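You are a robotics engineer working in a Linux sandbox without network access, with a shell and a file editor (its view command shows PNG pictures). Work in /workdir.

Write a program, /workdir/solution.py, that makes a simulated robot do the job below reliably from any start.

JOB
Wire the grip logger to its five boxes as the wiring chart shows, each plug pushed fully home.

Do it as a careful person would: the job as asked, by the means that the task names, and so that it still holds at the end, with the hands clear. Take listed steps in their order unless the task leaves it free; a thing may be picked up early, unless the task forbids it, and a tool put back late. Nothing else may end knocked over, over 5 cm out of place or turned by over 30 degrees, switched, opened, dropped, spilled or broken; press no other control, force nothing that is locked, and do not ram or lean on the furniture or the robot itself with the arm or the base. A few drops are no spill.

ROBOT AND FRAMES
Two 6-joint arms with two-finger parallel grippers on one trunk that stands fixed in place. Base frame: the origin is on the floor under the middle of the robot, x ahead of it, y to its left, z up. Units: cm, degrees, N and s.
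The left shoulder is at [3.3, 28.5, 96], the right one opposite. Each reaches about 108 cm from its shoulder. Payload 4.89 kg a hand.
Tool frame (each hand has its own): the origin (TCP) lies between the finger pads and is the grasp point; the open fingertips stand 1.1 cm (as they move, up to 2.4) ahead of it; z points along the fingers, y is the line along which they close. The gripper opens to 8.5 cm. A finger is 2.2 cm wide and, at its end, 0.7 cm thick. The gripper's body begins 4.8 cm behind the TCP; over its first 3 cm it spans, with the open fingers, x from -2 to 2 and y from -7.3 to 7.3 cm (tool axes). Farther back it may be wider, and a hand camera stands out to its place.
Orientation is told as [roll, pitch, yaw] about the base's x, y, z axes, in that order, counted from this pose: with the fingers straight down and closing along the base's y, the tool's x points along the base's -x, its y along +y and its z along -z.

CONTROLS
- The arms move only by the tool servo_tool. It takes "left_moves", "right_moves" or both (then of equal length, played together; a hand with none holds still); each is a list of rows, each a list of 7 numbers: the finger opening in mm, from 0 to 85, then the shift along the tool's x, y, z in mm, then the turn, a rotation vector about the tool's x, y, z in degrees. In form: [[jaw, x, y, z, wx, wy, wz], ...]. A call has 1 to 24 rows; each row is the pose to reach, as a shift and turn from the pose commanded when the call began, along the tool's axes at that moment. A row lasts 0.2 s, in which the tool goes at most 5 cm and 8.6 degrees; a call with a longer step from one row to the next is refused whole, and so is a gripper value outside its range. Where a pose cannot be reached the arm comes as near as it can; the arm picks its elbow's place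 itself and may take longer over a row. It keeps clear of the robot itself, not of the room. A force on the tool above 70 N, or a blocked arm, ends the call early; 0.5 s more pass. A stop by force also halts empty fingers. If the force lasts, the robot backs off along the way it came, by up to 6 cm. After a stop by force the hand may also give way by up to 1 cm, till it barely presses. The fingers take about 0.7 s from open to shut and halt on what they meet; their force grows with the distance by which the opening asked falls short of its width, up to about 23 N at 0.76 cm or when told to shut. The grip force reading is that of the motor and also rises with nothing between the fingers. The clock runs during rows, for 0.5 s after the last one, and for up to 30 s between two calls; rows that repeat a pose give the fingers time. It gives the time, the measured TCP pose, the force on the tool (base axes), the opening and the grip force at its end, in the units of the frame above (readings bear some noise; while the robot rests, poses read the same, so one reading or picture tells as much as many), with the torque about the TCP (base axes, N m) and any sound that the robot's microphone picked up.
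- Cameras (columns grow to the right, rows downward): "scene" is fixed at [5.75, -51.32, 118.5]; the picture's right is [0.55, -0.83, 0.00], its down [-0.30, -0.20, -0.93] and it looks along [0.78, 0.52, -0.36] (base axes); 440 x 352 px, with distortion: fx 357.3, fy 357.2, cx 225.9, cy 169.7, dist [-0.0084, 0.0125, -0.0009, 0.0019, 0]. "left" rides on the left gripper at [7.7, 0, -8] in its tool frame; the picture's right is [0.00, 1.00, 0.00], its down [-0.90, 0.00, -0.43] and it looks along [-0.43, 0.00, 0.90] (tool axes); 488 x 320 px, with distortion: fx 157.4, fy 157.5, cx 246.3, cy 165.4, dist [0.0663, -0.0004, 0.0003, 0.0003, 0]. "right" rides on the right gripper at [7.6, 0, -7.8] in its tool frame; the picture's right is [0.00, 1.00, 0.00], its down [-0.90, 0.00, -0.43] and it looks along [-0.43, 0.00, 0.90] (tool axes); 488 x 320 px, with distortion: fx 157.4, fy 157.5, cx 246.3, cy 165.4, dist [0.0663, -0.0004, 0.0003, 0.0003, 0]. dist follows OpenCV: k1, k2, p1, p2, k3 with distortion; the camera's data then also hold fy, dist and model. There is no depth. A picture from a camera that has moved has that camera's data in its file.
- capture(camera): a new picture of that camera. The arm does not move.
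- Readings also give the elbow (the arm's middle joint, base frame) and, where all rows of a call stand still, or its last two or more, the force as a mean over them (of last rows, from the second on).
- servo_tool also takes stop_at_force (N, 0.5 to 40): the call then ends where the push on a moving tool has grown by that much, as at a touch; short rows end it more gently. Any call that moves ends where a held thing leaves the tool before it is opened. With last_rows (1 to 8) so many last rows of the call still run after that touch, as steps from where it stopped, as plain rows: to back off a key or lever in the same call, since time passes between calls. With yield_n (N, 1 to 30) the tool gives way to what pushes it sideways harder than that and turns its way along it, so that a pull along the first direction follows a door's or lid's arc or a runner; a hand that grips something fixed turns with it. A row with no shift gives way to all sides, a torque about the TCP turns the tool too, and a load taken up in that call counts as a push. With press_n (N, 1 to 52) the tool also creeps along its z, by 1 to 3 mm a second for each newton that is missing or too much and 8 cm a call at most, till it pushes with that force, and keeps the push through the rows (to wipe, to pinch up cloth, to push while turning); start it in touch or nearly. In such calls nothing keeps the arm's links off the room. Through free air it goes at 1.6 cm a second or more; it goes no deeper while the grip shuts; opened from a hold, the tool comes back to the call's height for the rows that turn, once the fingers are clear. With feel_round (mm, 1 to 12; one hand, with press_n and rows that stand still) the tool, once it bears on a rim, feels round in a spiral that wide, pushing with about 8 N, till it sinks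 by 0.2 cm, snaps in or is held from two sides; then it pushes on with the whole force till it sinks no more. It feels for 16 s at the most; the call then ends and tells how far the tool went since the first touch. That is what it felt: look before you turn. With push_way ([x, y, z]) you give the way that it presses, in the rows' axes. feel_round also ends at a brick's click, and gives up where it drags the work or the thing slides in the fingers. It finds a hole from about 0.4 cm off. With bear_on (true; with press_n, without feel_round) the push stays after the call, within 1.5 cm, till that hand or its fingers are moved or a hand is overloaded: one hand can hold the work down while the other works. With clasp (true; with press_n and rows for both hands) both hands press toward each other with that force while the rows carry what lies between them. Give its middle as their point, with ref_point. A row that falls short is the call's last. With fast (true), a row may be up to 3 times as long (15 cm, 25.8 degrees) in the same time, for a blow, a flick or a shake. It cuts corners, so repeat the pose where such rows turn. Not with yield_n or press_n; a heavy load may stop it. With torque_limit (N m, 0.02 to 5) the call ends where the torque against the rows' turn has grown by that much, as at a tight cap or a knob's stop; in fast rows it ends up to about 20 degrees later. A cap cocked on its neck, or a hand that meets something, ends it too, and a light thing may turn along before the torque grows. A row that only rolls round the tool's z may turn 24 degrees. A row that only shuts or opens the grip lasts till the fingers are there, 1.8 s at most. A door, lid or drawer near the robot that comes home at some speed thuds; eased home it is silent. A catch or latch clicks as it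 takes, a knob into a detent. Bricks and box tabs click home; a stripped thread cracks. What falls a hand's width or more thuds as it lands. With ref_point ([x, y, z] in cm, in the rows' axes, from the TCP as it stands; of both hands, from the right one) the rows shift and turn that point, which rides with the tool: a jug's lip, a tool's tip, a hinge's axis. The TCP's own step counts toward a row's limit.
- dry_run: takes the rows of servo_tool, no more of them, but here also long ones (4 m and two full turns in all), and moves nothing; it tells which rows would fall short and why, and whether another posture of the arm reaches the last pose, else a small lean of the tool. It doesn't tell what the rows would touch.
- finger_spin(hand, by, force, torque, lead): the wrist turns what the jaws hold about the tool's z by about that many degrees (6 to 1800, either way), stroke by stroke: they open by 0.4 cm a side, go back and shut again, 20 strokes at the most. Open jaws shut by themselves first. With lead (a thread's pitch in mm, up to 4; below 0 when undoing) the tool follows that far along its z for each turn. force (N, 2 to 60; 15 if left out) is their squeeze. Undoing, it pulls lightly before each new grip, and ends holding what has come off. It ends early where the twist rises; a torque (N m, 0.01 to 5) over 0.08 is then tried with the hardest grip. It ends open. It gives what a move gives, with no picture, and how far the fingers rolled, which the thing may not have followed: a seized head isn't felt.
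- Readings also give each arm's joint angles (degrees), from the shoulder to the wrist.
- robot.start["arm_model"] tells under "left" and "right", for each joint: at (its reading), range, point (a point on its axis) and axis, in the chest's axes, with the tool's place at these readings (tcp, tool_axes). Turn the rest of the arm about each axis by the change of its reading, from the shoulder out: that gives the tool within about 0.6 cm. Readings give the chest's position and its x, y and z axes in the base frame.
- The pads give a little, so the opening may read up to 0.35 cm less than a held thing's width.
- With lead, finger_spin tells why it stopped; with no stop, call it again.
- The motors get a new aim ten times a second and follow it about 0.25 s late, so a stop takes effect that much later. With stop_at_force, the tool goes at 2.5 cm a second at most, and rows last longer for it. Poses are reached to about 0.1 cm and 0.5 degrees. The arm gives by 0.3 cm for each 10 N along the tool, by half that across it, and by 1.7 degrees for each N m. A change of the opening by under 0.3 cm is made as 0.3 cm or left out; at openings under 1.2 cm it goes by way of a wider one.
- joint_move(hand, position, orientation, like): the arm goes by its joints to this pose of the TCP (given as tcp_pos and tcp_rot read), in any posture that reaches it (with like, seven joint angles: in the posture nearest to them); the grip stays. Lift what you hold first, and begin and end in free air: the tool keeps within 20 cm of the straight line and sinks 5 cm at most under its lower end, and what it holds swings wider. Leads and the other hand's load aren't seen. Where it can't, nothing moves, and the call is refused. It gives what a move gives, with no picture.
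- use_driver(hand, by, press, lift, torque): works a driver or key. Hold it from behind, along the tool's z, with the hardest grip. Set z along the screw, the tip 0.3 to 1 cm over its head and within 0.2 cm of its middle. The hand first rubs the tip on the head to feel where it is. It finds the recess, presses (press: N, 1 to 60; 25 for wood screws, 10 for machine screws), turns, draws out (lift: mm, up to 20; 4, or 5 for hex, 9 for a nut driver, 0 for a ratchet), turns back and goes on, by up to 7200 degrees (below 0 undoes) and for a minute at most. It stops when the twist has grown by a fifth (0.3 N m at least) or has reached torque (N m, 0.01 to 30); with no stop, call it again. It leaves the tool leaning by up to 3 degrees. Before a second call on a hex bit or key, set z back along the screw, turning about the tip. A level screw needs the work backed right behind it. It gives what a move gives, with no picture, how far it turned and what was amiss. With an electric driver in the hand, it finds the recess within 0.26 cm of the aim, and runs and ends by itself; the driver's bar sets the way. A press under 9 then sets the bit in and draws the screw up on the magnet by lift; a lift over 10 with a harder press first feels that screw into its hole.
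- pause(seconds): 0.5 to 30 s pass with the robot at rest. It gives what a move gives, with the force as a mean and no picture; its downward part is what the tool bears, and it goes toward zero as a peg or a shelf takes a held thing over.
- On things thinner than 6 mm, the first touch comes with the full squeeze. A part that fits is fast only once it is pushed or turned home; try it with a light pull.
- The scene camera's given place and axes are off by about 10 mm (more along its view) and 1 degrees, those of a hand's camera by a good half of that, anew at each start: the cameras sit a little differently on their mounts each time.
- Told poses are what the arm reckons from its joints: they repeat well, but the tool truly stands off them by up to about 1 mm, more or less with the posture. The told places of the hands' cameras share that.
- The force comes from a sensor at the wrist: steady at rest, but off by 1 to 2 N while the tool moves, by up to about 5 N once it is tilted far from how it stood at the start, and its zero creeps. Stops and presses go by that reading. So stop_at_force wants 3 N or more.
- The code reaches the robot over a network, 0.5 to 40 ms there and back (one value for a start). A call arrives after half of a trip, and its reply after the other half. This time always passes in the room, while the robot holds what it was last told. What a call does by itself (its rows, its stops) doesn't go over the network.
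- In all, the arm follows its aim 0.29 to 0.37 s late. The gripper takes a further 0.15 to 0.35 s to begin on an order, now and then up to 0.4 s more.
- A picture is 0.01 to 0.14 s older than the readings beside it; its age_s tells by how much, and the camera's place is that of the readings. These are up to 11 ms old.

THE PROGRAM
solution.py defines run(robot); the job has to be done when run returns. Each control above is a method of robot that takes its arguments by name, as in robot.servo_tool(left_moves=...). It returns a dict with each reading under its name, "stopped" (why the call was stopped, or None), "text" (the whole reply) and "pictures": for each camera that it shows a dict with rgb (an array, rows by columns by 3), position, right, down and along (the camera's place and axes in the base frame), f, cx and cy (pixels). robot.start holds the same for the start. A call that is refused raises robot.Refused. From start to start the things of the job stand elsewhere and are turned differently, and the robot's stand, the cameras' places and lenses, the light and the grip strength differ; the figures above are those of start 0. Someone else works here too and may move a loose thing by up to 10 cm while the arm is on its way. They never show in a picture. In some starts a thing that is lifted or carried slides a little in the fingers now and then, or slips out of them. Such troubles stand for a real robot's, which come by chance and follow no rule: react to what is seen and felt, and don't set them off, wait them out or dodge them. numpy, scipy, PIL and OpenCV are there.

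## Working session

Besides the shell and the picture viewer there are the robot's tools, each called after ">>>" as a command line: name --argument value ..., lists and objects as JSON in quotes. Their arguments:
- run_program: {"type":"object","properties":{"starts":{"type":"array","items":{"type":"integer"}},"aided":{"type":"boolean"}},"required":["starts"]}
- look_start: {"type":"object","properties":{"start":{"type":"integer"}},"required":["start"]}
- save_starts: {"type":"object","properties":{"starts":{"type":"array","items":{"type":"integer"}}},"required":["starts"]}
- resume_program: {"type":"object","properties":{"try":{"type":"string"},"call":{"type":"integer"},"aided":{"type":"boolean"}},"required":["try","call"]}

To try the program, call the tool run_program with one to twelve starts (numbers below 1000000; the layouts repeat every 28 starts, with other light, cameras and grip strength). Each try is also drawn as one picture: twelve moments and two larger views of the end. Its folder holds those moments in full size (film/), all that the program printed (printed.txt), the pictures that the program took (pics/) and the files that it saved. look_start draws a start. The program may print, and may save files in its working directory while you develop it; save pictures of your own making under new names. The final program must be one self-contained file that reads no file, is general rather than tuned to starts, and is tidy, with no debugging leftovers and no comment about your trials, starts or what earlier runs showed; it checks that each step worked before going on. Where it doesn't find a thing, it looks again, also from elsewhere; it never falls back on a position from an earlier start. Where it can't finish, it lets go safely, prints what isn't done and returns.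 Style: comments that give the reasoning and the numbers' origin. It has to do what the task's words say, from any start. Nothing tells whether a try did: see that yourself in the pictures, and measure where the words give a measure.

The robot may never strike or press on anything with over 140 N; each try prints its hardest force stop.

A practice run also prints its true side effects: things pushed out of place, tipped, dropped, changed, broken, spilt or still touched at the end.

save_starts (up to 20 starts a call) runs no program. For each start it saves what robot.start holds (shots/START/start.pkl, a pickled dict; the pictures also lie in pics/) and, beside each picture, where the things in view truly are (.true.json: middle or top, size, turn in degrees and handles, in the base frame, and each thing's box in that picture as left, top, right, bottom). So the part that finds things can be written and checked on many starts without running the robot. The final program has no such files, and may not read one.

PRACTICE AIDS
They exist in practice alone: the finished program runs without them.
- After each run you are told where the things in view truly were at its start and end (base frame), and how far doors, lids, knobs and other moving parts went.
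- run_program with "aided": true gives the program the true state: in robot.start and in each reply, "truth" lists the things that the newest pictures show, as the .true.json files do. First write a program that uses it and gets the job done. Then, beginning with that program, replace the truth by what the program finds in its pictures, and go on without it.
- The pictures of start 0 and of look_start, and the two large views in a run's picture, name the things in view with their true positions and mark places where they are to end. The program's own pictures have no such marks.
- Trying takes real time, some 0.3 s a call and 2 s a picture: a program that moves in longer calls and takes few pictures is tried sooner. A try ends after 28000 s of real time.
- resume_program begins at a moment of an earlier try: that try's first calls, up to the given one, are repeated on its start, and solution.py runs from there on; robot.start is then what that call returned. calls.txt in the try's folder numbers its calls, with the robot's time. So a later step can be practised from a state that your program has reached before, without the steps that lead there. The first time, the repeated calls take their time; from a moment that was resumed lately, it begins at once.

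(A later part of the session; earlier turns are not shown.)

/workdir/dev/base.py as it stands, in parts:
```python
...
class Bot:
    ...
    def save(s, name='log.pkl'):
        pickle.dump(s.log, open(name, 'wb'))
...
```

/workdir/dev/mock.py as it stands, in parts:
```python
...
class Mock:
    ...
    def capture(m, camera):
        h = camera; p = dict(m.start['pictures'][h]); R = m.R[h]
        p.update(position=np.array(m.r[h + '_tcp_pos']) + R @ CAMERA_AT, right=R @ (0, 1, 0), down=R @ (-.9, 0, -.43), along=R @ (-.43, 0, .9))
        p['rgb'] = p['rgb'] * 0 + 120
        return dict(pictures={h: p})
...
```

```bash
cd /workdir; cat src/40_arms.py src/50_grasps.py
```

```text
# ------------------------------------------------------------------ the arms

# From robot.start["arm_model"]: the foot of the left arm's first axis, the hand's offset from the
# plane of the arm, the link between the wrist's joints, and the TCP's distance from the last one.
SHOULDER = np.array([6.0, 42.0, 96.0])
ARM_OFFSET, WRIST_LINK, HAND_LENGTH = 13.3, 10.0, 24.2
SPAN_LIMIT = 80.0     # upper arm and forearm measure 81.7, and shouldn't be stretched straight
SPIN_LIMIT = 173.5    # the last joint stops at 175
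CAMERA_AT = np.array([7.65, 0.0, -7.9])    # in the tool's axes, the mean of the two hands
ROW_STEP, ROW_TURN = 4.5, 8.2    # a little under what servo_tool allows in a row
ROWS_PER_CALL = 21    # keeps the turn of a call under 180 degrees


@dataclass(frozen=True)
class Pose:
    """A pose of the tool, counted from fingers that point straight down."""
    place: np.ndarray
    yaw: float            # from the camera towards the fingers; not wrapped, as the wrist's turns count
    tilt: float = 0.0     # how far the fingers lean that way
    roll: float = 0.0     # how far they lean to the left of it

    @property
    def angles(self):
        return np.array([self.yaw, self.tilt, self.roll])

    @property
    def axes(self):
        c, s = math.cos(math.radians(self.roll)), math.sin(math.radians(self.roll))
        return frame(self.yaw, self.tilt) @ np.array([[-1.0, 0.0, 0.0], [0.0, c, s], [0.0, s, -c]])

    def moved(self, shift):
        return replace(self, place=self.place + shift)

    def at_height(self, z):
        return self.moved(UP * (z - self.place[2]))


def camera_pose(eye, yaw, tilt):
    """The pose that puts the hand's camera at a place."""
    pose = Pose(np.array(eye, float), yaw, tilt)
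    return pose.moved(-pose.axes @ CAMERA_AT)


def side_of(hand):
    return 1.0 if hand == "left" else -1.0


def posture(hand, pose):
    """The angle of the last joint, not wrapped, and the span from the shoulder to the wrist."""
    axes = pose.axes
    wrist = pose.place - HAND_LENGTH * axes[:, 2] - SHOULDER * (1.0, side_of(hand), 1.0)
    aside = math.asin(min(ARM_OFFSET / math.hypot(*wrist[:2]), 1.0))
    plane = math.degrees(math.atan2(wrist[1], wrist[0]) + side_of(hand) * aside)
    link = np.cross(axes[:, 2], heading(plane + 90.0))
    link /= np.linalg.norm(link)
    end = wrist - WRIST_LINK * link
    spin = math.degrees(math.atan2(-link @ axes[:, 1], -link @ axes[:, 0]))
    rough = pose.yaw - plane
    return rough + wrap(spin - rough), math.hypot(end @ heading(plane), end[2])


def within_spin(hand, pose):
    """The pose, turned back as far as the last joint needs it."""
    for _ in range(2):
        spin = posture(hand, pose)[0]
        pose = replace(pose, yaw=pose.yaw - spin + np.clip(spin, -SPIN_LIMIT, SPIN_LIMIT))
    return pose


def unwound(hand, pose):
    """The same pose, with its yaw counted the way that the last joint can turn."""
    return replace(pose, yaw=pose.yaw - 360.0 * round(posture(hand, pose)[0] / 360.0))


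def in_reach(hand, *poses):
    return all(abs(spin) < SPIN_LIMIT + 0.3 and span < SPAN_LIMIT
               for spin, span in (posture(hand, pose) for pose in poses))


@functools.lru_cache
def gripper_points(opening):
    """Points along the edges of the gripper and its camera, in the tool's axes.

    The fingers and the body follow the robot's description; the rest is estimated from pictures.
    """
    tip, half = fingertip(opening), opening / 2
    finger = [(1.1, 0.0, tip), (1.1, half + 0.7, tip), (1.3, half + 1.8, 0.0), (1.7, half + 3.4, -2.0),
              (2.0, 6.8, -4.8), (2.0, 7.3, -7.8)]
    middle = [(1.1, half, tip), (1.7, half, -2.0), (2.0, 0.0, -4.8), (4.0, 0.0, -6.5)]
    camera = [(4.0, 2.1, -9.0), (9.6, 2.1, -7.1), (9.6, 0.0, -7.1), (11.0, 0.0, -10.0), (11.0, 2.1, -10.0)]
    bracket = [(-3.0, 2.0, -7.5), (-6.5, 2.0, -7.5), (-6.5, 0.0, -7.5)]
    mirrored = [[(-x, y, z) for x, y, z in edge] for edge in (finger, middle)]
    points = np.vstack([np.linspace(a, b, 5) for edge in [finger, middle, camera, bracket] + mirrored
                        for a, b in zip(edge, edge[1:])])
    return np.vstack([points, points * (1.0, -1.0, 1.0)])


class Rig:
    """Moves the hands through poses of the base frame, and takes pictures."""

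    def __init__(self, robot):
        self.robot = robot
        self.reading = robot.start
        self.jaws = {hand: min(self.width(hand), 8.5) for hand in HANDS}
        self.mounts = {hand: np.zeros(6) for hand in HANDS}

    def width(self, hand):
        return self.reading[hand + "_width"]

    def force(self, hand):
        return np.array(self.reading[hand + "_contact_force"], float)

    def tool(self, hand):
        """The TCP and the tool's axes as they read."""
        turn = Rotation.from_euler("xyz", self.reading[hand + "_tcp_rot"], degrees=True)
        return np.array(self.reading[hand + "_tcp_pos"], float), turn.as_matrix() * (-1.0, 1.0, -1.0)

    def pose(self, hand):
        roll, pitch, yaw = self.reading[hand + "_tcp_rot"]
        return unwound(hand, Pose(self.tool(hand)[0], yaw, -pitch, roll))

    def look(self, hand):
        picture = self.robot.capture(camera=hand)["pictures"][hand]
        return View(hand, picture, *self.tool(hand), self.width(hand), self.mounts[hand])

    def servo(self, rows, **options):
        """rows: for each hand, shifts (cm) and turns in its tool's axes. True if nothing stopped them."""
        moves = {hand + "_moves": [[10.0 * self.jaws[hand], *map(float, 10.0 * shift), *map(float, turn)]
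                                   for shift, turn in rows[hand]] for hand in rows}
        try:
            self.reading = self.robot.servo_tool(**moves, **options)
        except self.robot.Refused:
            note("REFUSED")  #D
            return False
        return not self.reading["stopped"]

    @staticmethod
    def between(hand, path, step):
        """Poses, one row apart, along straight lines from the path's first pose through the others."""
        poses = [path[0]]
        for goal in path[1:]:
            start = poses[-1]
            shift, turn = goal.place - start.place, goal.angles - start.angles
            # The joint's limit may hold the yaw back on the way, so the rows keep some room for it.
            count = max(math.ceil(np.linalg.norm(shift) / step),
                        math.ceil((np.linalg.norm(turn) + 0.4 * abs(turn[2]) + 1.0) / ROW_TURN))
            poses += [within_spin(hand, Pose(start.place + k * shift, *(start.angles + k * turn)))
                      for k in np.arange(1, count + 1) / count]
        return poses[1:]

    def follow(self, paths, step=ROW_STEP, **options):
        """Move hands together, each through its poses. True if they arrived."""
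        steps = {hand: self.between(hand, [self.pose(hand), *path], step) for hand, path in paths.items()}
        count = max(map(len, steps.values()))
        steps = {hand: poses + poses[-1:] * (count - len(poses)) for hand, poses in steps.items()}
        for first in range(0, count, ROWS_PER_CALL):
            rows = {}
            for hand, poses in steps.items():
                tcp, axes = self.tool(hand)
                if first and not self.is_at(hand, poses[first - 1], 1.0):
                    return False
                # A further call repeats the last pose, in case the hand hasn't quite got there.
                rows[hand] = [((pose.place - tcp) @ axes,
                               Rotation.from_matrix(axes.T @ pose.axes).as_rotvec(degrees=True))
                              for pose in poses[max(first - 1, 0):first + ROWS_PER_CALL]]
            if not self.servo(rows, **options):
                return False
        return all(self.is_at(hand, poses[-1], 0.6) for hand, poses in steps.items())

    def move(self, hand, *path, **options):
        return self.follow({hand: path}, **options)

    def is_at(self, hand, pose, slack):
        return np.linalg.norm(self.tool(hand)[0] - pose.place) < slack

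    def nudge(self, hand, shift, count=1, **options):
        """Shift the hand's aim in so many rows. Unlike move, this adds to a push that is under way."""
        local = shift @ self.tool(hand)[1]
        return self.servo({hand: [(local * k / count, np.zeros(3)) for k in range(1, count + 1)]}, **options)

    def set_jaws(self, hand, opening):
        """Open or shut the fingers where they stand, and tell their width then."""
        self.jaws[hand] = opening
        self.nudge(hand, np.zeros(3), 3)
        return self.width(hand)

# ------------------------------------------------------------------ planning a grasp

TRAVEL_Z = BENCH_Z + 14.0     # of the TCP: the fingertips then clear the highest housing by 1.8 cm
CARRY_Z = BENCH_Z + 9.5       # before the row: clear of seated plugs, yet little cord is lifted
SHIFT_Z = BENCH_Z + 6.0       # over the open bench; the less cord is lifted, the flatter it lies again
DRAW = 2.5            # how far a plug is drawn forwards as it is laid down, to take up its cord's slack
SETBACK = 1.9         # from a body's front to the pads' middle; the gripper's links reach 1.6 ahead
PAD_HALF = 1.1
STANDOFF = 0.8        # between a pin and the plate while the plug comes down before its socket
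SIDE_ROOM = 0.55      # between each open finger and the body
# A slight lean keeps the gripper's links off the housing; more of it lengthens the arm's reach.
TILTS = (6.0, 0.0, 12.0, 18.0, 24.0, -8.0)


@dataclass(eq=False)
class Grasp:
    hand: str
    plug: Plug
    along: float          # the pads' middle, ahead of the body's
    backwards: bool       # the camera is over the pin, which serves only to lay the plug elsewhere
    pose: Pose
    offset: np.ndarray    # from the TCP to the body's middle, in the plug's axes
    cost: float
    lean: float           # the hand's tilt while the plug is level
    askew: float          # by how much the closing pads have to turn the plug
    back_out: float = 0.0     # how far the plug is first drawn back, from under a cord

    @property
    def on_body(self):
        return on_body(self.plug, self.along)

    @property
    def gauge(self):
        """The width of the body as it has to be held."""
        return PLUGS[self.plug.lead].width

    @property
    def opening(self):
        return self.gauge + 2 * SIDE_ROOM + PAD_HALF * math.tan(math.radians(self.askew))

    def carrying(self, plug, near_yaw=0.0):
        """The pose, within half a turn of a yaw, that brings the held plug to where the given level one is."""
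        yaw = near_yaw + wrap(plug.yaw + 180.0 * self.backwards - near_yaw)
        return Pose(plug.centre - plug.axes @ self.offset, yaw, self.lean)

    def drawn_from(self, pose):
        """Where the plug is carried to, so as to be drawn from there to rest at that pose."""
        return pose.moved(-DRAW * heading(pose.yaw + 180.0 * self.backwards))

    def can_rest(self, pose, row):
        poses = pose, self.drawn_from(pose)
        return (in_reach(self.hand, pose.at_height(TRAVEL_Z), *poses)
                and all(has_room(p, self.opening, row) for p in poses))

    def before(self, socket, row):
        return self.carrying(seated_plug(socket, row, socket.shape.pin + STANDOFF))

    def serves(self, socket, row):
        """Whether this grasp can put the plug into the socket."""
        return (self.along == pushing_grip(socket.shape) and not self.backwards and not self.plug.on_side
                and self.lean >= 0.0 and in_reach(self.hand, self.before(socket, row).at_height(CARRY_Z),
                                                  self.carrying(seated_plug(socket, row, -1.0))))

    def turns_outward(self, socket):
        """Whether the wrist turns the plug towards the socket the way that the cord likes."""
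        return socket.side * self.pose.yaw > -90.0


def pushing_grip(shape):
    return shape.length / 2 - SETBACK


def on_body(plug, along):
    return abs(along) < plug.shape.length / 2 + PAD_HALF


def outward_yaw(yaw, socket):
    """A plug's yaw, counted so that turning it to 0 swings the pin away from the lead's other socket.

    Turned that way, the cord ends as a plain bow. The other way puts a loop or a twist into it.
    """
    return 90.0 * socket.side + wrap(yaw - 90.0 * socket.side)


def has_room(pose, opening, row, margin=0.3):
    """Whether the gripper stays off housings and seated plugs. It comes and goes straight from above."""
    points = np.vstack([gripper_points(opening), gripper_points(0.5)])
    return row.clearance(pose.place + points @ pose.axes.T).min() > margin


def grasps_of(plug, row, along, tip_height=0.25):
    """All ways to pinch the plug from above at that place, with the fingertips at least so far off the bench."""
    grip = plug.centre + plug.axes[:, 0] * along
    lowest = max(BENCH_Z + tip_height, (grip[2] - plug.shape.height / 2 + 0.25) * on_body(plug, along))
    for hand, backwards, lean in itertools.product(HANDS, (False, True), TILTS):
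        wanted = Pose(grip, plug.yaw + 180.0 * backwards, lean + plug.pitch * (-1.0 if backwards else 1.0))
        tilt = math.radians(wanted.tilt)
        back = (grip[2] - lowest - PAD_HALF * abs(math.sin(tilt))) / math.cos(tilt) - fingertip(plug.shape.width)
        wanted = unwound(hand, wanted.moved(back * wanted.axes[:, 2]))
        offset = (plug.centre - wanted.place) @ plug.axes
        # Where the wrist can't turn far enough, either way, the closing pads turn the plug the last degrees.
        for yaw in (wanted.yaw, wanted.yaw - math.copysign(360.0, wanted.yaw)):
            pose = within_spin(hand, replace(wanted, yaw=yaw))
            askew = abs(pose.yaw - yaw)
            cost = 0.5 * TILTS.index(lean) + 0.3 * askew - 0.05 * side_of(hand) * (plug.centre[1] - row.middle[1])
            grasp = Grasp(hand, plug, along, backwards, pose, offset, cost, lean, askew)
            if askew < 16.0 and in_reach(hand, pose, pose.at_height(TRAVEL_Z)) and has_room(pose, grasp.opening, row):
                yield grasp


def seated_grasps(socket, row, along):
    """All ways to take a seated plug from behind, with the fingertips 0.45 cm under its middle."""
    grasps = grasps_of(seated_plug(socket, row), row, along, SOCKET_Z - BENCH_Z - 0.45)
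    return [grasp for grasp in grasps if not grasp.backwards and grasp.lean >= 0.0]


class Planner:
    """Finds how to take a plug for a socket, among the cords that the latest plans show.

    Choices are weighed by costs on one scale: 1 is a slight preference, and 7 is the trouble of
    laying the plug down and taking it again. Half a centimetre of cord between the fingers costs more.
    """

    def __init__(self, row, plans, plug, socket, partner):
        self.row, self.plans, self.plug, self.socket, self.partner = row, plans, plug, socket, partner
        self.verdicts = {}    # of can_be_taken, which is slow, for each spot

    def clutter(self, points):
        clutter = np.full(points.shape[:-1], np.nan)
        for plan in self.plans:
            newer = plan.clutter(points, self.plug)
            clutter = np.where(np.isnan(newer), clutter, newer)
        return np.nan_to_num(clutter, nan=0.1)

    def grips(self):
        """Places along the plug, each with a fingertip height and costs for the cords at the fingers and ahead."""
        plug, shape = self.plug, self.plug.shape
        half, side = shape.length / 2, shape.width / 2
        area = rectangle((-6.0, 5.5), (-2.45, 2.5))
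        x, y = area[:, 0], np.abs(area[:, 1])
        clutter = self.clutter(plug.centre + area @ frame(plug.yaw).T) * PLAN_STEP ** 2
        grips = [(pushing_grip(shape), 0.0), (0.5, 1.0), (half, 2.0), (-half - 0.3, 3.0), (-half - 1.5, 4.0)]
        for along, cost in grips + [(half + 1.4, 3.0)] * (shape is JACK):
            pads = np.abs(x - along) < PAD_HALF + 0.15
            beside = [clutter[pads & (y > 0.45) & (y < side + 0.7) & (way * area[:, 1] > 0)].sum() for way in (1, -1)]
            under = clutter[pads & (y < side + 1.5)].sum()
            # A cord on both sides or on top crosses the plug. Between the fingers it would be caught,
            # and ahead of them it would be carried off.
            before = (x > along + PAD_HALF) & (x < half + shape.pin) & (y < side + 0.6)
            top = (np.abs(x) < half) & (y < side - 0.2)
            caught = min(beside) + clutter[top & (np.abs(x - along) < PAD_HALF + 0.3)].sum()
            ahead = min(clutter[before & (way * area[:, 1] > 0.7)].sum() for way in (1, -1))
            ahead += clutter[top & before].sum()
            # One on the bench can be left under the fingertips, if the thing to be taken stands higher.
            if on_body(plug, along):
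                yield along, 0.55 if under > 0.08 else 0.25, cost + 45.0 * caught + 2.0 * under, 25.0 * ahead
            else:
                yield along, 0.12, cost + 45.0 * caught + 8.0 * under, 25.0 * ahead

    def spots(self):
        """Free places to lay the plug, best first, each with its outward yaw."""
        plug, socket, row = self.plug, self.socket, self.row
        now = outward_yaw(plug.yaw, socket)
        places = [plug.centre + DRAW * heading(plug.yaw)]
        places += [plug.centre + row.axes @ (-depth - row.depth(plug.centre), aside, 0.0)
                   for depth in (9.5, 12.0, 14.5, 17.0, 19.5) for aside in range(-24, 25, 3)]
        yaws = [now] + [socket.side * yaw for yaw in (0.0, 45.0, 90.0, 115.0, 140.0)]
        options = [(place, yaw) for place in places for yaw in yaws if -21.0 < row.depth(place) < -9.0]
        area = rectangle((-3.5, plug.shape.length / 2 + plug.shape.pin), (-2.6, 2.7))[::7]
        clutter = self.clutter(np.array([place + area @ frame(yaw).T for place, yaw in options])).mean(1)
        costs = []
        for (place, yaw), mess in zip(options, clutter):
            shift = place - plug.centre
            # A plug that is moved backwards, or towards its partner, may end up on its own cord.
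            cost = 100.0 * mess + 0.1 * np.linalg.norm(shift) + 0.3 * max(DRAW - shift @ heading(yaw), 0.0)
            cost += abs(yaw - now) / 60.0 + 0.05 * np.linalg.norm(socket.place - place)
            # Where it was laid before, it hasn't stayed or couldn't be taken.
            cost += sum(max(8.0 - np.linalg.norm((place - old)[:2]), 0.0) for old in socket.spots)
            if self.partner is not None:
                span = np.linalg.norm(place - self.partner)
                cost += 0.2 * max(16.0 - span, 0.0) + 1.0 * max(span - 33.0, 0.0)
            costs.append(cost)
        return [(lying_plug(plug.lead, options[i][0], options[i][1]), options[i][1]) for i in np.argsort(costs)]

    def can_be_taken(self, spot):
        """Whether a plug laid here serves the socket, even if its cord swings it back a good way."""
        row, socket = self.row, self.socket
        if spot not in self.verdicts:
            self.verdicts[spot] = all(
                any(grasp.serves(socket, row) and grasp.turns_outward(socket) and grasp.askew < 8.0
                    for grasp in grasps_of(plug, row, pushing_grip(plug.shape)))
                for plug in [spot] + turned(spot, 25.0 * socket.side))
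        return self.verdicts[spot]

    def resting_pose(self, grasp, hand_yaw, spots):
        """The pose in which a hand that now has this yaw lays the plug on the best spot that it can."""
        now = outward_yaw(hand_yaw + 180.0 * grasp.backwards, self.socket)
        for spot, yaw in spots[:150]:
            laid = lying_plug(spot.lead, spot.centre, spot.yaw, grasp.plug.on_side)
            pose = grasp.carrying(laid, hand_yaw + yaw - now)
            if grasp.can_rest(pose, self.row) and self.can_be_taken(spot):
                return pose
        return None

    def grasp(self, failed):
        """The best grasp. One that doesn't serve the socket can at least lay the plug where another will."""
        plug, socket, row = self.plug, self.socket, self.row
        options, spots = [], None
        # Once laying it elsewhere hasn't helped, a twist in the cord or a doubtful grip is the lesser evil.
        detour = 7.0 + 5.0 * len(socket.spots) ** 2
        for along, tip_height, cost, ahead in self.grips():
            # What spoilt a grasp here is likely to spoil one whose pads cover much the same place.
            cost += 12.0 * sum(ramp(abs(f.along - along), 2 * PAD_HALF, 0.0) for f in failed
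                               if np.linalg.norm(f.plug.centre - plug.centre) < 1.5)
            note_grip(along, cost, tip_height, ahead)  #D
            for grasp in grasps_of(plug, row, along, tip_height):
                back_out = plug.shape.length / 2 + plug.shape.pin - along + 0.5
                if ahead > 3.0 and has_room(grasp.pose.moved(-back_out * heading(plug.yaw)), grasp.opening, row):
                    grasp.back_out = back_out
                way = 10.0 * (not grasp.turns_outward(socket)) if grasp.serves(socket, row) else detour
                options.append((cost + grasp.cost + way + ahead * (0.25 if grasp.back_out else 1.0), grasp))
        for _, grasp in sorted(options, key=lambda option: option[0]):
            if grasp.serves(socket, row):
                return grasp
            spots = spots or self.spots()
            if self.resting_pose(grasp, grasp.pose.yaw, spots):
                return grasp
        return None
```

```bash
cd /workdir; for r in 024_start229 024_start230; do echo == $r; cat runs/$r/printed.txt; grep -v -E '^[0-9]+ [0-9.]+ s (servo_tool|capture|dry_run|pause|joint_move)$' runs/$r/calls.txt | head -40; done; ls runs/024_start229/film runs/024_start229/pics | head -40
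```

```text
== 024_start229
All ten plugs are home.
== 024_start230
All ten plugs are home.
runs/024_start229/film:
00_0s.png
01_57s.png
02_88s.png
03_127s.png
04_166s.png
05_234s.png
06_289s.png
07_408s.png
08_513s.png
09_713s.png
10_838s.png
11_934s.png

runs/024_start229/pics:
000_left.json
000_left.png
000_right.json
000_right.png
000_scene.json
000_scene.png
002_left.json
002_left.png
003_right.json
003_right.png
005_left.json
005_left.png
006_right.json
006_right.png
009_left.json
009_left.png
010_right.json
010_right.png
012_left.json
012_left.png
013_right.json
013_right.png
015_left.json
015_left.png
016_right.json
```

View /workdir/runs/024_start231/film.png

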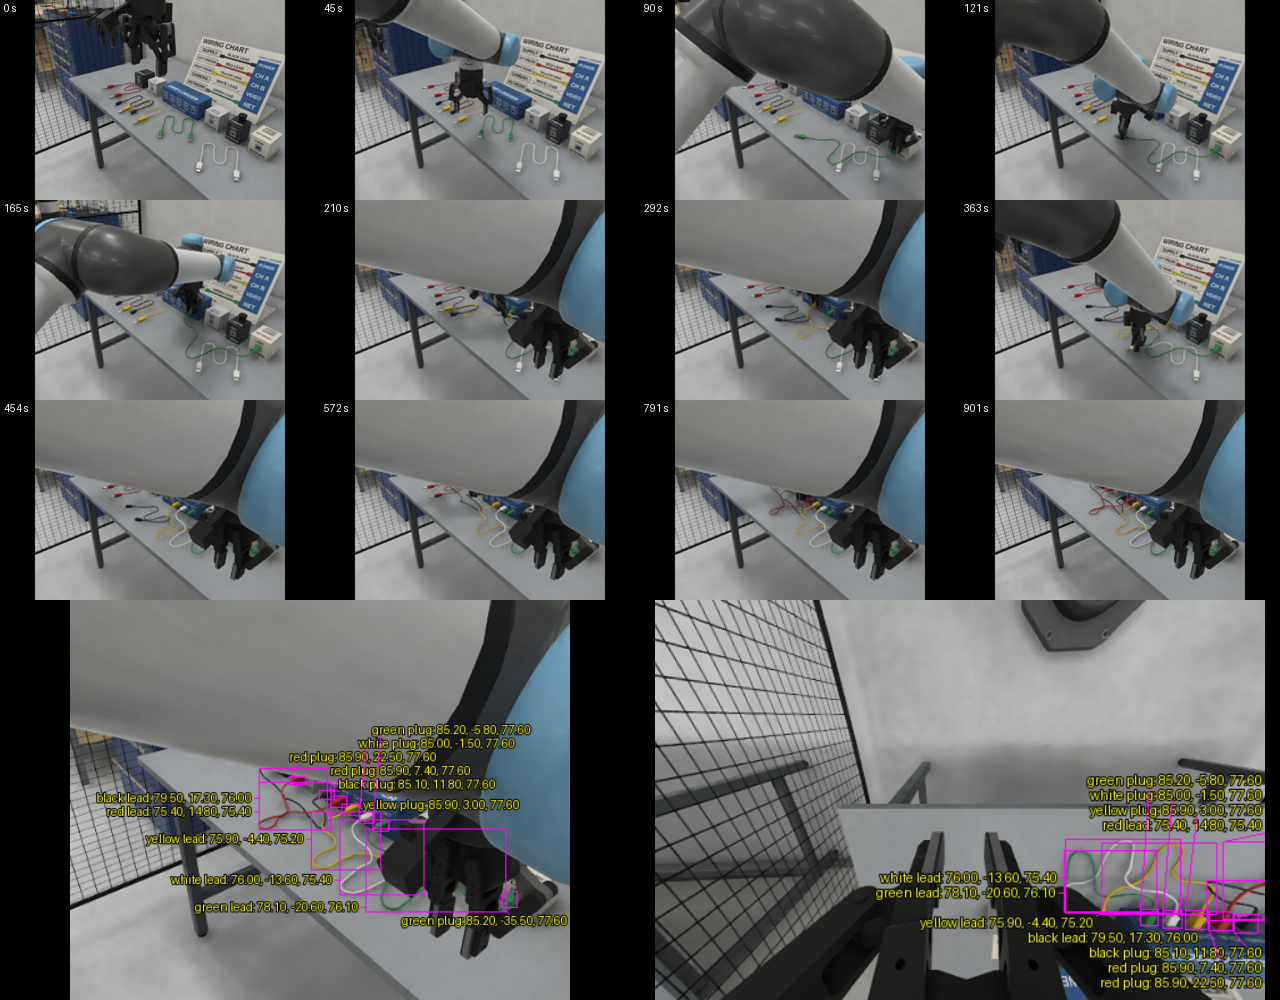

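View /workdir/runs/025_start238/film.png

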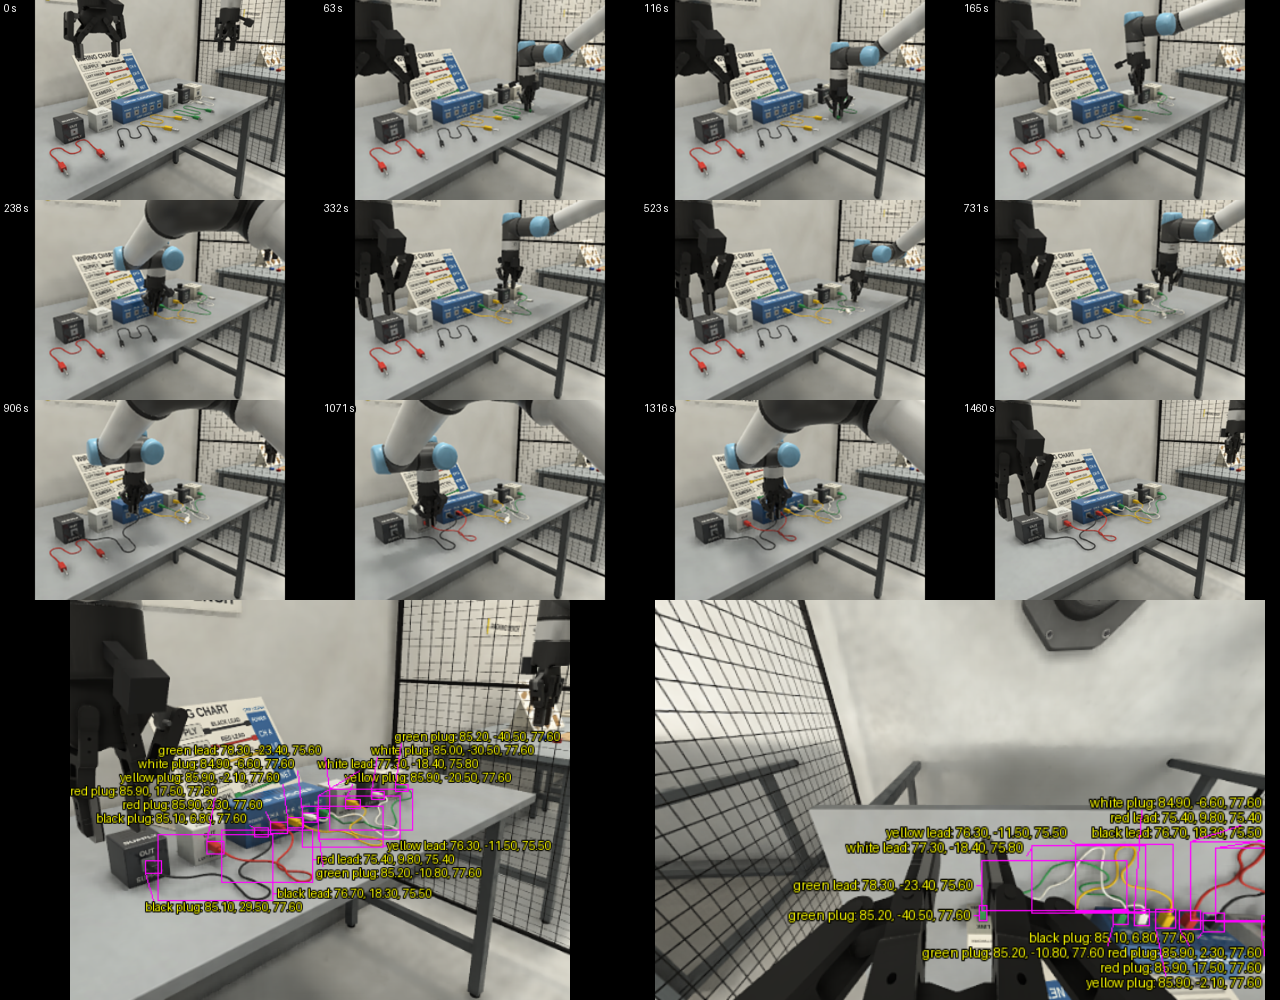

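```bash
cd /workdir; cat dev/build.py; ls dev; cat dev/st.sh; cat dev/so.sh; sed -n 1,200p dev/notes.py 2>/dev/null
```

```text
import glob, sys, re
text = ''.join(open(f).read().rstrip('\n') + '\n' for f in sorted(glob.glob('/workdir/src/*.py')))
text = re.sub(r'\n+(# -{20})', r'\n\n\n\1', text)
if sys.argv[1] == 'final':
    text = ''.join(l for l in text.splitlines(True) if not l.rstrip().endswith('#D'))
else:
    text += open('/workdir/dev/hooks.py').read()
    if len(sys.argv) > 2: text += '\n' + open(sys.argv[2]).read()
compile(text, 'solution.py', 'exec')
open('/workdir/solution.py', 'w').write(text)
print(len(text.splitlines()), 'lines')
base.py
bench.py
bench_rep.py
brief.py
build.py
cal0.pkl
cal15.pkl
cal22.pkl
cal23.pkl
cal26.pkl
cal4.pkl
downs.py
ed.py
final_a.py
final_b.py
fuzz.sh
geo.py
hooks.py
lay.py
lib.py
mkx.py
mock.py
mont.py
pitch0.py
pl.py
seat.py
show.py
so.sh
src_v1
src_v2
src_v3
src_v4
src_v5
src_v6
src_v7
st.sh
story.py
t1.py
t10.py
t11.py
t12.py
t13.py
t14.py
t15.py
t16.py
t17.py
t2.py
t3.py
t4.py
t5.py
t6.py
t7.py
t8.py
t9.py
x_jam.py
x_push.py
x_rear.py
x_spike.py
python3 /workdir/dev/story.py "$@" | grep -v "^  gaps" | grep -vE "AGAIN [A-Z ]+: P-?0\.[0-3][0-9]?/[23][0-9]$" | sed -E 's/ P[-0-9.]+\/2[0-9] -[2-9]N P[-0-9.]+\/2[0-9] P(-?0\.[0-2][0-9]?)\/2[0-9] OK/ ok/; s/STOP: it sank and bears aga //g; s/STOP: the force on the tool/Fstop/g; s/STOP: the held thing left t/left/g' | cut -c1-230
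# only the unusual lines
bash /workdir/dev/st.sh "$@" | grep -vE "^[0-9]+ c[0-9]+ [a-z]\([-0-9,]+\) [-0-9]+ [A-Z ]+: (<[^>]*> )?v[0-9]+ [LR] [-0-9]+ (t-?[0-9]+ )?a-?[0-9.]+ B?D?O?(/[0-9]+)? ?(\{[^}]*\} )?w[01]\.[0-9]+\([^)]*\) (b\([^)]*\) ok|lay\([^)]*\))$"
```

```bash
cd /workdir; cat dev/hooks.py; cat dev/x_spike.py
```

```text
import pickle as _pk, traceback as _tb
np.set_printoptions(suppress=True, linewidth=250, precision=2)
_LOG = []; _S = {}
def note(*a):
    clock = _S['rig'].reading['clock'] if 'rig' in _S else 0
    with open('dev.txt', 'a') as f: print('%5.0f c%d' % (clock, _S.get('n', 0)), *a, file=f)
def _true(t):
    lead = t['name'].split()[0]; sh = PLUGS[lead]; yaw = wrap(t['yaw'] + 90)
    p = Plug(lead, np.array(t['centre'], float) + frame(yaw, t['tilt'] - 90)[:, 0] * (RELIEF - sh.pin) / 2, yaw); p.pitch = t['tilt'] - 90
    return p
def _truth():
    return [_true(t) for t in _S.get('truth') or [] if t['name'].endswith('plug')]
def note_grip(along, cost, tip, ahead):
    _S['grips'] = (_S.get('grips', []) + ['%.1f:%.0f%s' % (along, cost, '^' * (tip > .3)) + ('+%.0f' % ahead if ahead > 2 else '')])[-6:]
def note_pick(g, direct):
    note('pick', g.hand[0].upper(), 'yaw%.0f' % g.pose.yaw, 't%.0f' % g.pose.tilt, 'a%.1f' % g.along, 'B' * g.backwards + 'D' * bool(direct) + 'O' * bool(g.back_out) + ('/%.0f' % g.askew if g.askew > 3 else ''), '|', *_S['grips'][-6 if g.plug.shape is JACK else -5:])
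def note_measure(fitter, single, p):
    plans = list(fitter.evidence); T = [q for q in plans[-1].view.truth if q.lead == p.lead]
    s = 'v%d n%d m%.2f/%.2f p%.0f l%.2f' % (plans[0].view.index, len(plans), p.match, single.match, p.pitch, fitter.last) + ' S' * p.on_side
    if T:
        q = min(T, key=lambda q: np.linalg.norm(q.centre - p.centre))
        s += ' | true p%.0f d %s y%.0f' % (q.pitch, (p.centre - q.centre) @ frame(q.yaw), wrap(p.yaw - q.yaw))
    note('  measure', s)
def note_gap(job, plan, socket, gap):
    q = [q for q in plan.view.truth if q.lead == socket.lead and np.linalg.norm(q.centre - socket.place) < 5]
    true = (seated_plug(socket, job.row).centre - q[0].centre) if q else None
    note('gap', socket.name, 'v%d' % plan.view.index, 'm%.2f short %.2f aside %.2f' % plan.last, 'true', true)
def note_plugs(job, view, leads):
    T = view.truth; out = []
    for p in [p for lead in leads for p in job.loose[lead]]:
        Q = [q for q in T if q.lead == p.lead]
        s = '%s(%.0f,%.0f,%.0f)%.2f' % (p.lead[0], p.centre[0], p.centre[1], p.yaw, p.match) + 'S' * p.on_side
        if Q:
            q = min(Q, key=lambda q: np.linalg.norm(q.centre - p.centre)); d = (p.centre - q.centre) @ frame(q.yaw)
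            if np.linalg.norm(d) < 6 and (np.abs(d).max() > .3 or abs(wrap(p.yaw - q.yaw)) > 8): s += '[!%.1f %.1f %.1f %.0f]' % (*d, wrap(p.yaw - q.yaw))
        out.append(s)
    note('  stock v%d' % view.index, ' '.join(out))
def note_hand(rig, hand, tag, home=None, look=False):
    tcp, axes = rig.tool(hand); r = rig.reading; s = ''
    if home is not None: s += ' rel ' + str(tcp - home)
    if look:
        v = rig.look(hand); _LOG[-1]['tag'] = tag; s += ' v%d' % v.index
        Q = [q for q in v.truth if np.linalg.norm(q.centre - tcp) < (14 if tag.startswith('seated') else 5)]
        if Q:
            q = min(Q, key=lambda q: np.linalg.norm(q.centre - tcp)); yaw = r[hand + '_tcp_rot'][2]
            s += ' TRUE %s %s off %s dyaw %.0f pitch %.0f' % (q.lead, q.centre, (q.centre - tcp) @ frame(yaw), wrap(q.yaw - yaw), q.pitch)
    note('   ', tag, tcp, 'F', rig.force(hand), 'w', rig.width(hand), (r['stopped'] or '')[:50], s)
class _Spy:
    def __init__(s, robot): s.robot = robot; s.start = robot.start; s.Refused = robot.Refused
    def __getattr__(s, name):
        def call(**kw):
            r = getattr(s.robot, name)(**kw); _S['n'] = _S.get('n', 0) + 1
            if name == 'capture': _S['truth'] = r.get('truth'); _S['pic'] = r['pictures'][kw['camera']]
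            elif r.get('stopped'): note('    STOP', r['stopped'][:200])
            if name != 'capture':
                for l in r['text'].split('\n'):
                    if any(k in l for k in ('sound', 'click', 'thud', 'short', 'feel', 'felt')): note('    TEXT', l[:200])
            return r
        return call
_look = Rig.look
def _spy_look(rig, hand):
    _S['rig'] = rig
    v = _look(rig, hand); v.truth = _truth(); v.index = len(_LOG)
    p = {k: x for k, x in _S['pic'].items()}
    _LOG.append(dict(hand=hand, picture=p, tcp=v.tcp, tool=v.tool, opening=v.opening, truth=_S['truth'], call=_S['n'], tag=''))
    return v
Rig.look = _spy_look
_init = Job.__init__
def _spy_init(job, robot):
    _init(job, robot); _S['job'] = job; _S['rig'] = job.rig
Job.__init__ = _spy_init
_run = run
def run(robot):
    try:
        _run(_Spy(robot))
    except Exception:
        note(_tb.format_exc()); print(_tb.format_exc()[-600:])
    job = _S['job']
    _pk.dump(dict(views=_LOG, mounts=job.rig.mounts, places=job.row and [s.place for s in job.row.sockets], yaw=job.row and job.row.yaw), open('log.pkl', 'wb'))
def run(robot):
    rig = Rig(robot); hand = 'left'; rig.jaws[hand] = 2.65
    def show(tag):
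        r = rig.reading; print(tag, rig.tool(hand)[0], 'F', rig.force(hand), 'T', r['left_wrist_torque'], 'w', rig.width(hand), r['left_finger_force'], r['stopped'])
    show('start')
    for w in (2.3, 1.95, 1.6, 1.25, 0.0):
        rig.set_jaws(hand, w); show('jaw %.2f' % w)
        robot.capture(camera=hand)
```

```bash
cd /workdir; sed -n 292,332p src/60_job.py; python3 - <<'E'
import re
for r in ('024_start229','024_start230'):
    L=[l.split() for l in open(f'runs/{r}/calls.txt')]
    t0=0; out=[]
    for n,t,_,k in [l[:4] for l in L]:
        t=float(t)
        out.append((f"[{n}]" if int(n)%10==0 else "")+("c" if k=='capture' else "%.1f"%(t-t0)))
        t0=t
    print(r); print(' '.join(out))
E
```

```text
        return True

    def open_sockets(self, lead):
        return [s for s in self.row.sockets if s.lead == lead and not s.filled]

    def take_stock(self, plan, *leads):
        """Bring the lists of loose plugs up to date with what a plan shows."""
        self.plans = self.plans[-3:] + [plan]
        for lead in leads:
            found = [plug for plug in plan.find_plugs(lead) if plan.slant(plug.centre[:2]) < 1.3]
            for plug in found:
                misses = sum(np.linalg.norm(f.plug.centre - plug.centre) < 1.5 for f in self.failed)
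                plug.match -= 0.1 * plan.slant(plug.centre[:2]) + 0.06 * misses
            found += [old for old in self.loose[lead] if not plan.shows(old.centre[:2])
                      and all(np.linalg.norm(plug.centre - old.centre) > 2.5 for plug in found)]
            self.loose[lead] = sorted(found, key=lambda p: -p.match)[:len(self.open_sockets(lead))]
        note_plugs(self, plan.view, leads)  #D

    def bring(self, hand, pose):
        """Take a hand to a pose over the bench, and the other one out of its way."""
        rig, other, self.hand = self.rig, HANDS[hand == "left"], hand
        paths = {}
        for name, goal in ((hand, pose), (other, PARKED[other])):
            now = rig.pose(name)
            if name == hand or not rig.is_at(name, goal, 1.0):
                paths[name] = [now.at_height(TRAVEL_Z), goal] if now.place[2] < TRAVEL_Z - 1.0 else [goal]
        return rig.follow(paths)

    def look_from(self, pose):
        """A plan from that pose, by the hand on that side; near the middle, by the one at work."""
        aside = pose.place[1] + 10.0 * side_of(self.hand)
        hand = min(HANDS, key=lambda h: (not in_reach(h, pose), -aside * side_of(h)))
        self.rig.jaws[hand] = 8.5
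        self.bring(hand, pose)
        return Plan(self.rig.look(hand), self.row)

    def look_over(self, grasp, aside=0.0):
        """A plan from above a grasp or from beside that, by its hand. None if the hand can't go there."""
        hand, above = grasp.hand, replace(grasp.pose.at_height(TRAVEL_Z), tilt=TILTS[0])
        # The camera sits 8.5 cm behind the fingers; with it straight above, heights don't shift anything.
        poses = [within_spin(hand, replace(above, tilt=tilt).moved(frame(above.yaw) @ (ahead, share * aside, 0.0)))
024_start229
2.0 c c 2.4 c c 1.7 c c [10]1.6 c c 1.9 c c 1.2 c c 1.9 [20]c c 26.6 c 3.6 c 1.7 c 1.7 c [30]5.6 1.0 2.4 1.6 1.8 6.3 2.6 1.6 1.7 1.6 [40]c 6.6 c 1.8 c 1.8 c 5.5 1.0 2.4 [50]1.6 1.6 6.6 2.6 1.8 1.3 1.2 1.0 1.0 0.8 [60]1.0 0.8 1.2 1.2 1.4 1.6 1.2 2.1 2.4 1.2 [70]1.8 c 6.2 c 1.8 c 1.7 c 6.1 1.0 [80]2.4 1.6 1.8 8.1 2.2 1.8 1.2 1.2 1.0 1.1 [90]0.8 1.0 0.8 1.2 1.2 1.7 1.7 1.3 0.8 1.0 [100]2.0 1.4 1.2 c 3.2 c 1.8 c 1.8 c [110]5.8 1.0 2.4 1.6 1.6 4.5 2.6 1.6 1.6 1.8 [120]c 5.9 c 1.6 c 1.8 c 4.4 1.0 2.4 [130]1.6 1.6 6.6 2.0 1.8 1.2 1.2 1.2 1.0 1.0 [140]1.0 1.0 1.0 0.8 1.2 1.2 1.8 1.8 1.2 0.9 [150]0.8 1.2 1.6 1.4 2.0 c 4.9 c 1.6 c [160]2.3 c 5.2 1.9 2.4 1.6 1.6 7.0 1.6 1.2 [170]1.2 1.2 1.0 1.0 1.0 1.0 0.8 1.3 0.8 1.2 [180]1.2 1.8 1.6 1.2 1.0 2.0 1.4 4.1 c 6.5 [190]c 2.0 c 2.8 c 7.6 1.0 2.4 1.6 1.3 [200]1.6 1.6 1.8 c 5.6 c 1.7 c 1.7 c [210]7.6 1.0 2.4 1.6 1.9 5.5 2.7 1.6 1.6 2.2 [220]c 6.4 c 2.5 c 1.7 c 5.4 1.0 2.4 [230]1.6 1.6 13.9 3.2 1.6 1.2 1.2 1.0 1.0 1.0 [240]0.8 1.2 1.0 1.6 1.6 1.2 0.8 1.0 2.0 1.5 [250]3.4 c 5.4 c 1.7 c 1.6 c 4.5 1.0 [260]2.2 1.6 1.6 9.7 1.3 1.8 1.2 1.2 1.0 1.0 [270]1.0 0.8 1.2 1.2 1.8 1.6 1.2 0.8 0.8 1.2 [280]2.1 1.2 2.7 c 3.1 c 1.6 c 1.7 c [290]5.8 1.0 3.2 1.6 1.6 4.2 2.6 1.6 1.6 1.8 [300]c 6.2 c 1.7 c 1.6 c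 4.4 1.0 2.4 [310]1.6 1.6 7.1 2.2 1.8 1.2 1.2 1.0 1.0 1.1 [320]0.8 1.2 1.2 1.6 1.6 1.2 0.8 1.0 2.0 1.4 [330]1.8 c 4.4 c 1.6 c 1.8 c 4.6 1.0 [340]2.3 1.6 1.6 6.8 1.8 1.2 1.2 1.0 1.0 1.0 [350]0.8 1.2 1.2 1.7 1.5 1.2 1.3 1.6 1.4 1.8 [360]c 6.0 c 1.7 c 1.8 c 6.0 1.0 2.4 [370]1.8 1.6 7.1 2.6 1.6 1.6 4.6 c 7.7 c [380]1.9 c 1.8 c 6.6 1.0 2.4 1.6 1.8 9.0 [390]2.6 1.8 1.2 1.2 1.2 1.0 1.1 1.0 1.0 0.8 [400]1.2 0.8 1.2 1.0 1.7 1.6 1.2 1.0 2.0 1.4 [410]2.2 c 5.0 c 1.6 c 1.7 c 5.1 1.0 [420]2.2 1.6 1.6 9.0 1.4 1.8 1.2 1.2 1.2 1.0 [430]1.0 1.0 1.0 0.8 1.1 0.7 1.3 1.2 1.6 1.6 [440]1.2 0.8 0.8 1.2 2.0 1.4 1.3 1.0 2.4 1.6 [450]1.2 1.0 0.8 1.2 1.6 1.4 1.4 1.0 2.4 1.6 [460]1.2 1.0 0.8 1.2 1.6 1.2 1.2 1.0 2.2 1.6 [470]1.2 1.0 1.2 1.6 1.5 0.9 0.8 2.4 1.7 1.2 [480]1.0 0.8 1.2 1.6 1.2 4.1 1.1 2.2 2.0 1.3 [490]1.0 0.8 1.2 1.8 1.2 1.5 1.0 2.4 2.0 1.2 [500]1.0 1.2 1.6 1.2 0.8 1.0 2.5 1.6 1.2 1.0 [510]0.8 1.2 1.6 1.2 1.2 1.0 2.2 1.6 1.2 1.2 [520]0.7 1.3 1.6 1.2 1.2 1.0 2.4 1.6 1.2 1.0 [530]1.2 1.8 1.2 1.3 0.9 2.2 2.0 1.2 1.0 0.8 [540]1.2 1.8 1.4 3.3
024_start230
2.2 c c 2.2 c c 2.4 c c [10]2.4 c c 2.6 c c 1.0 c c 2.6 [20]c c 25.2 c 6.2 c 1.6 c 1.7 c [30]5.0 1.0 2.4 1.4 1.6 7.2 2.8 1.5 1.2 1.2 [40]1.0 1.0 1.0 0.8 1.2 1.1 1.6 1.6 1.2 0.8 [50]0.8 1.0 2.0 1.2 1.8 c 6.7 1.0 c 1.9 [60]c 1.9 c 6.1 0.9 2.5 1.3 1.6 6.5 2.6 [70]1.5 1.2 1.0 1.0 0.8 4.8 1.2 1.0 0.8 1.0 [80]0.8 1.3 1.2 1.4 1.5 1.2 0.8 1.0 1.6 1.2 [90]1.6 c 7.2 1.4 c 1.7 c 1.9 c 7.1 [100]1.0 2.2 1.4 1.6 6.4 2.6 1.6 1.6 4.2 c [110]5.6 c 1.7 c 1.7 c 5.1 1.2 2.2 1.5 [120]1.6 8.7 1.7 1.6 1.2 1.2 1.2 0.9 0.8 1.0 [130]1.0 1.0 0.8 1.2 1.2 1.5 1.6 1.2 0.8 1.0 [140]2.0 1.4 2.7 c 5.4 c 1.6 c 1.7 c [150]5.0 1.0 2.2 1.8 1.6 9.7 1.4 1.8 1.2 1.2 [160]1.2 1.0 1.0 0.9 1.0 0.8 1.0 0.8 1.2 1.0 [170]1.6 1.6 1.2 0.8 1.2 2.0 1.3 4.1 c 8.7 [180]c 1.9 c 2.8 c 8.7 1.0 2.4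 1.6 1.5 [190]11.6 4.9 1.8 1.2 1.2 1.0 1.0 0.9 0.8 1.2 [200]0.8 1.2 1.6 1.6 1.2 0.9 1.6 1.2 2.4 c [210]5.2 c 1.6 c 1.7 c 4.9 1.1 2.2 1.6 [220]1.8 2.9 2.6 1.4 1.4 4.0 c 4.9 c 1.8 [230]c 1.7 c 5.0 1.0 2.4 1.6 0.8 1.4 1.6 [240]4.2 c 5.1 c 1.8 c 1.7 c 5.2 1.0 [250]3.0 1.6 1.6 4.6 2.6 1.6 1.3 3.6 c 5.8 [260]c 1.6 c 1.7 c 5.3 1.0 2.4 1.5 1.6 [270]6.6 1.7 1.8 1.2 1.1 1.0 1.0 1.2 0.8 1.2 [280]1.2 1.4 1.5 1.2 0.8 0.8 1.0 2.0 1.2 2.8 [290]c 6.2 c 1.6 c 1.7 c 5.1 1.0 2.4 [300]1.5 1.6 14.9 1.4 1.6 1.1 1.2 1.0 1.0 1.2 [310]0.8 1.2 1.2 1.5 1.6 1.2 0.8 1.0 1.8 1.4 [320]3.0 c 6.4 1.2 c 1.7 c 1.8 c 4.4 [330]0.9 2.3 1.5 1.6 8.1 3.6 1.8 1.2 1.2 1.0 [340]1.0 0.8 1.0 0.8 1.1 1.2 1.6 1.6 1.2 1.0 [350]1.6 1.2 2.8 c 7.4 c 1.8 c 2.6 c [360]6.1 1.9 2.2 1.6 1.3 12.4 3.6 1.8 1.2 1.2 [370]1.0 1.0 1.0 1.0 0.9 1.0 0.8 1.2 1.2 1.6 [380]1.4 1.2 0.8 1.1 1.6 1.4 2.4 c 4.9 c [390]1.7 c 2.7 c 5.2 1.0 2.4 2.6 1.6 10.0 [400]1.6 1.2 1.2 1.2 1.0 0.9 1.0 1.0 0.8 1.2 [410]0.8 1.2 1.0 1.4 1.5 1.2 0.8 1.2 1.6 1.2 [420]2.1 1.8 2.4 1.6 1.1 1.0 1.2 1.6 1.4 1.2 [430]1.0 2.4 1.6 1.2 1.0 1.1 1.6 1.4 1.3 0.9 [440]2.4 1.6 1.2 1.0 0.8 1.2 1.6 1.2 1.4 1.0 [450]2.2 1.7 1.2 1.0 0.8 1.2 1.6 1.4 0.8 1.0 [460]2.2 1.6 1.2 1.0 1.2 1.5 1.2 4.1 0.8 2.4 [470]1.9 1.9 0.9 1.2 0.8 1.8 2.5 1.3 0.8 1.0 [480]2.4 1.6 1.8 1.0 0.8 2.5 1.5 1.2 1.4 1.0 [490]2.5 1.8 1.2 1.0 1.2 1.6 1.3 1.2 1.0 2.4 [500]1.6 1.2 1.0 0.8 1.1 1.6 1.2 1.2 1.0 2.6 [510]1.6 1.2 1.0 0.7 1.2 1.6 1.2 1.2 1.0 2.4 [520]1.6 1.2 1.0 1.2 1.5 1.2 3.3
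```

```bash
cd /workdir; cat > dev/probe.py <<'E'
import numpy as np
from PIL import Image
def run(robot):
    r = robot.start
    print(r['text'][:900])
    hand = min(('left', 'right'), key=lambda h: r[h + '_tcp_pos'][2])
    c = robot.capture(camera=hand)
    Image.fromarray(c['pictures'][hand]['rgb']).resize((1220, 800), Image.LANCZOS).save('probe.png')
    tcp = np.array(r[hand + '_tcp_pos'])
    for t in c.get('truth') or []:
        if t['name'].endswith('plug') and np.linalg.norm(np.array(t['centre']) - tcp) < 7:
            print(t['name'], t['centre'], t['yaw'], t['tilt'])
E
cp dev/probe.py solution.py
```

```text
(no output)
```

>>> resume_program --try "024_start229" --call 199 --aided true

```text
start 229: the program ran to its end; ended at 350 s after 1 calls; force stops 1, the hardest at 70 N; side effects: lg white lead b is still touched; lg green lead is still touched; picture: runs/026_start229/film.png
truly, at the start (base frame, cm): black lead middle [81.8, 12.6, 74.2]; black plug middle [76.5, 6.4, 74.6], turned 98.0 degrees; black plug middle [74.9, 17.7, 74.6], turned 98.0 degrees; red lead middle [84.6, 28.2, 74.3]; red plug middle [78.7, 24.0, 74.8], turned 114.0 degrees; red plug middle [74.0, 34.4, 74.7], turned 114.0 degrees; yellow lead middle [82.6, -4.3, 74.3]; yellow plug middle [75.2, -9.2, 74.7], turned 77.0 degrees; yellow plug middle [77.8, 1.9, 74.7], turned 77.0 degrees; white lead middle [82.8, -38.7, 74.4]; white plug middle [80.6, -48.6, 74.5], turned 108.0 degrees; white plug middle [78.8, -41.1, 74.8], turned 134.0 degrees; green lead middle [82.8, -21.1, 74.7]; green plug middle [84.4, -27.2, 74.7], turned 121.0 degrees; green plug middle [78.6, -17.4, 74.6], turned 120.0 degrees
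truly, at the end (base frame, cm): black lead middle [81.8, 12.6, 74.2]; black plug middle [76.5, 6.4, 74.6], turned 98.0 degrees; black plug middle [74.9, 17.7, 74.6], turned 98.0 degrees; red lead middle [84.6, 28.2, 74.3]; red plug middle [78.7, 24.0, 74.8], turned 114.0 degrees; red plug middle [74.0, 34.4, 74.7], turned 114.0 degrees; yellow lead middle [76.7, -11.4, 75.5]; yellow plug middle [85.9, -20.5, 77.6], turned -90.0 degrees; yellow plug middle [85.9, -2.0, 77.6], turned -90.0 degrees; white lead middle [82.3, -39.0, 74.4]; white plug middle [80.5, -48.6, 74.5], turned 108.0 degrees; white plug middle [77.8, -41.9, 74.5], turned 133.0 degrees; green lead middle [79.2, -29.3, 76.4]; green plug middle [85.2, -40.4, 77.5], turned -92.0 degrees; green plug middle [85.3, -10.8, 77.6], turned -90.0 degrees
clock: 350.3
left_tcp_pos: [51.93, 44.88, 100.18]
left_tcp_rot: [0.2, -0.1, 0.0]
left_contact_force: [0.1, -0.3, -0.2]
left_mean force: [0.44, -0.03, -0.17]
left_wrist_torque: [0.03, 0.02, -0.01]
left_width: 2.5
left_finger_force: 0.1
left_joint angles: [-20.4, -3.5, 0.0, 114.5, 111.2, 90.2, -20.4]
left_elbow: [3.8, 40.4, 138.41]
right_tcp_pos: [79.19, -41.09, 77.66]
right_tcp_rot: [0.3, -9.6, 44.3]
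right_contact_force: [1.4, -0.3, 1.5]
right_mean force: [-0.26, -0.22, 3.35]
right_wrist_torque: [-0.06, -0.09, -0.05]
right_width: 0.27
right_finger_force: 30.2
right_joint angles: [-12.6, 44.3, 0.0, 86.9, 136.2, 81.8, -56.5]
right_elbow: [35.11, -47.8, 126.4]
right joints allow a turn about the tool's z of: [230.0, -110.0]
chest position: [0.0, 0.02, 96.0]
chest axes: [[1.0, 0.0, 0.0001], [0.0, 1.0, 0.0], [-0.0001, 0.0, 1.0]]
stops so far: 1, the hardest at 70 N
stopped in row 2 (right hand
white plug [77.8, -41.9, 74.5] 133.0 90
green plug [85.2, -40.4, 77.5] -92.0 93
```

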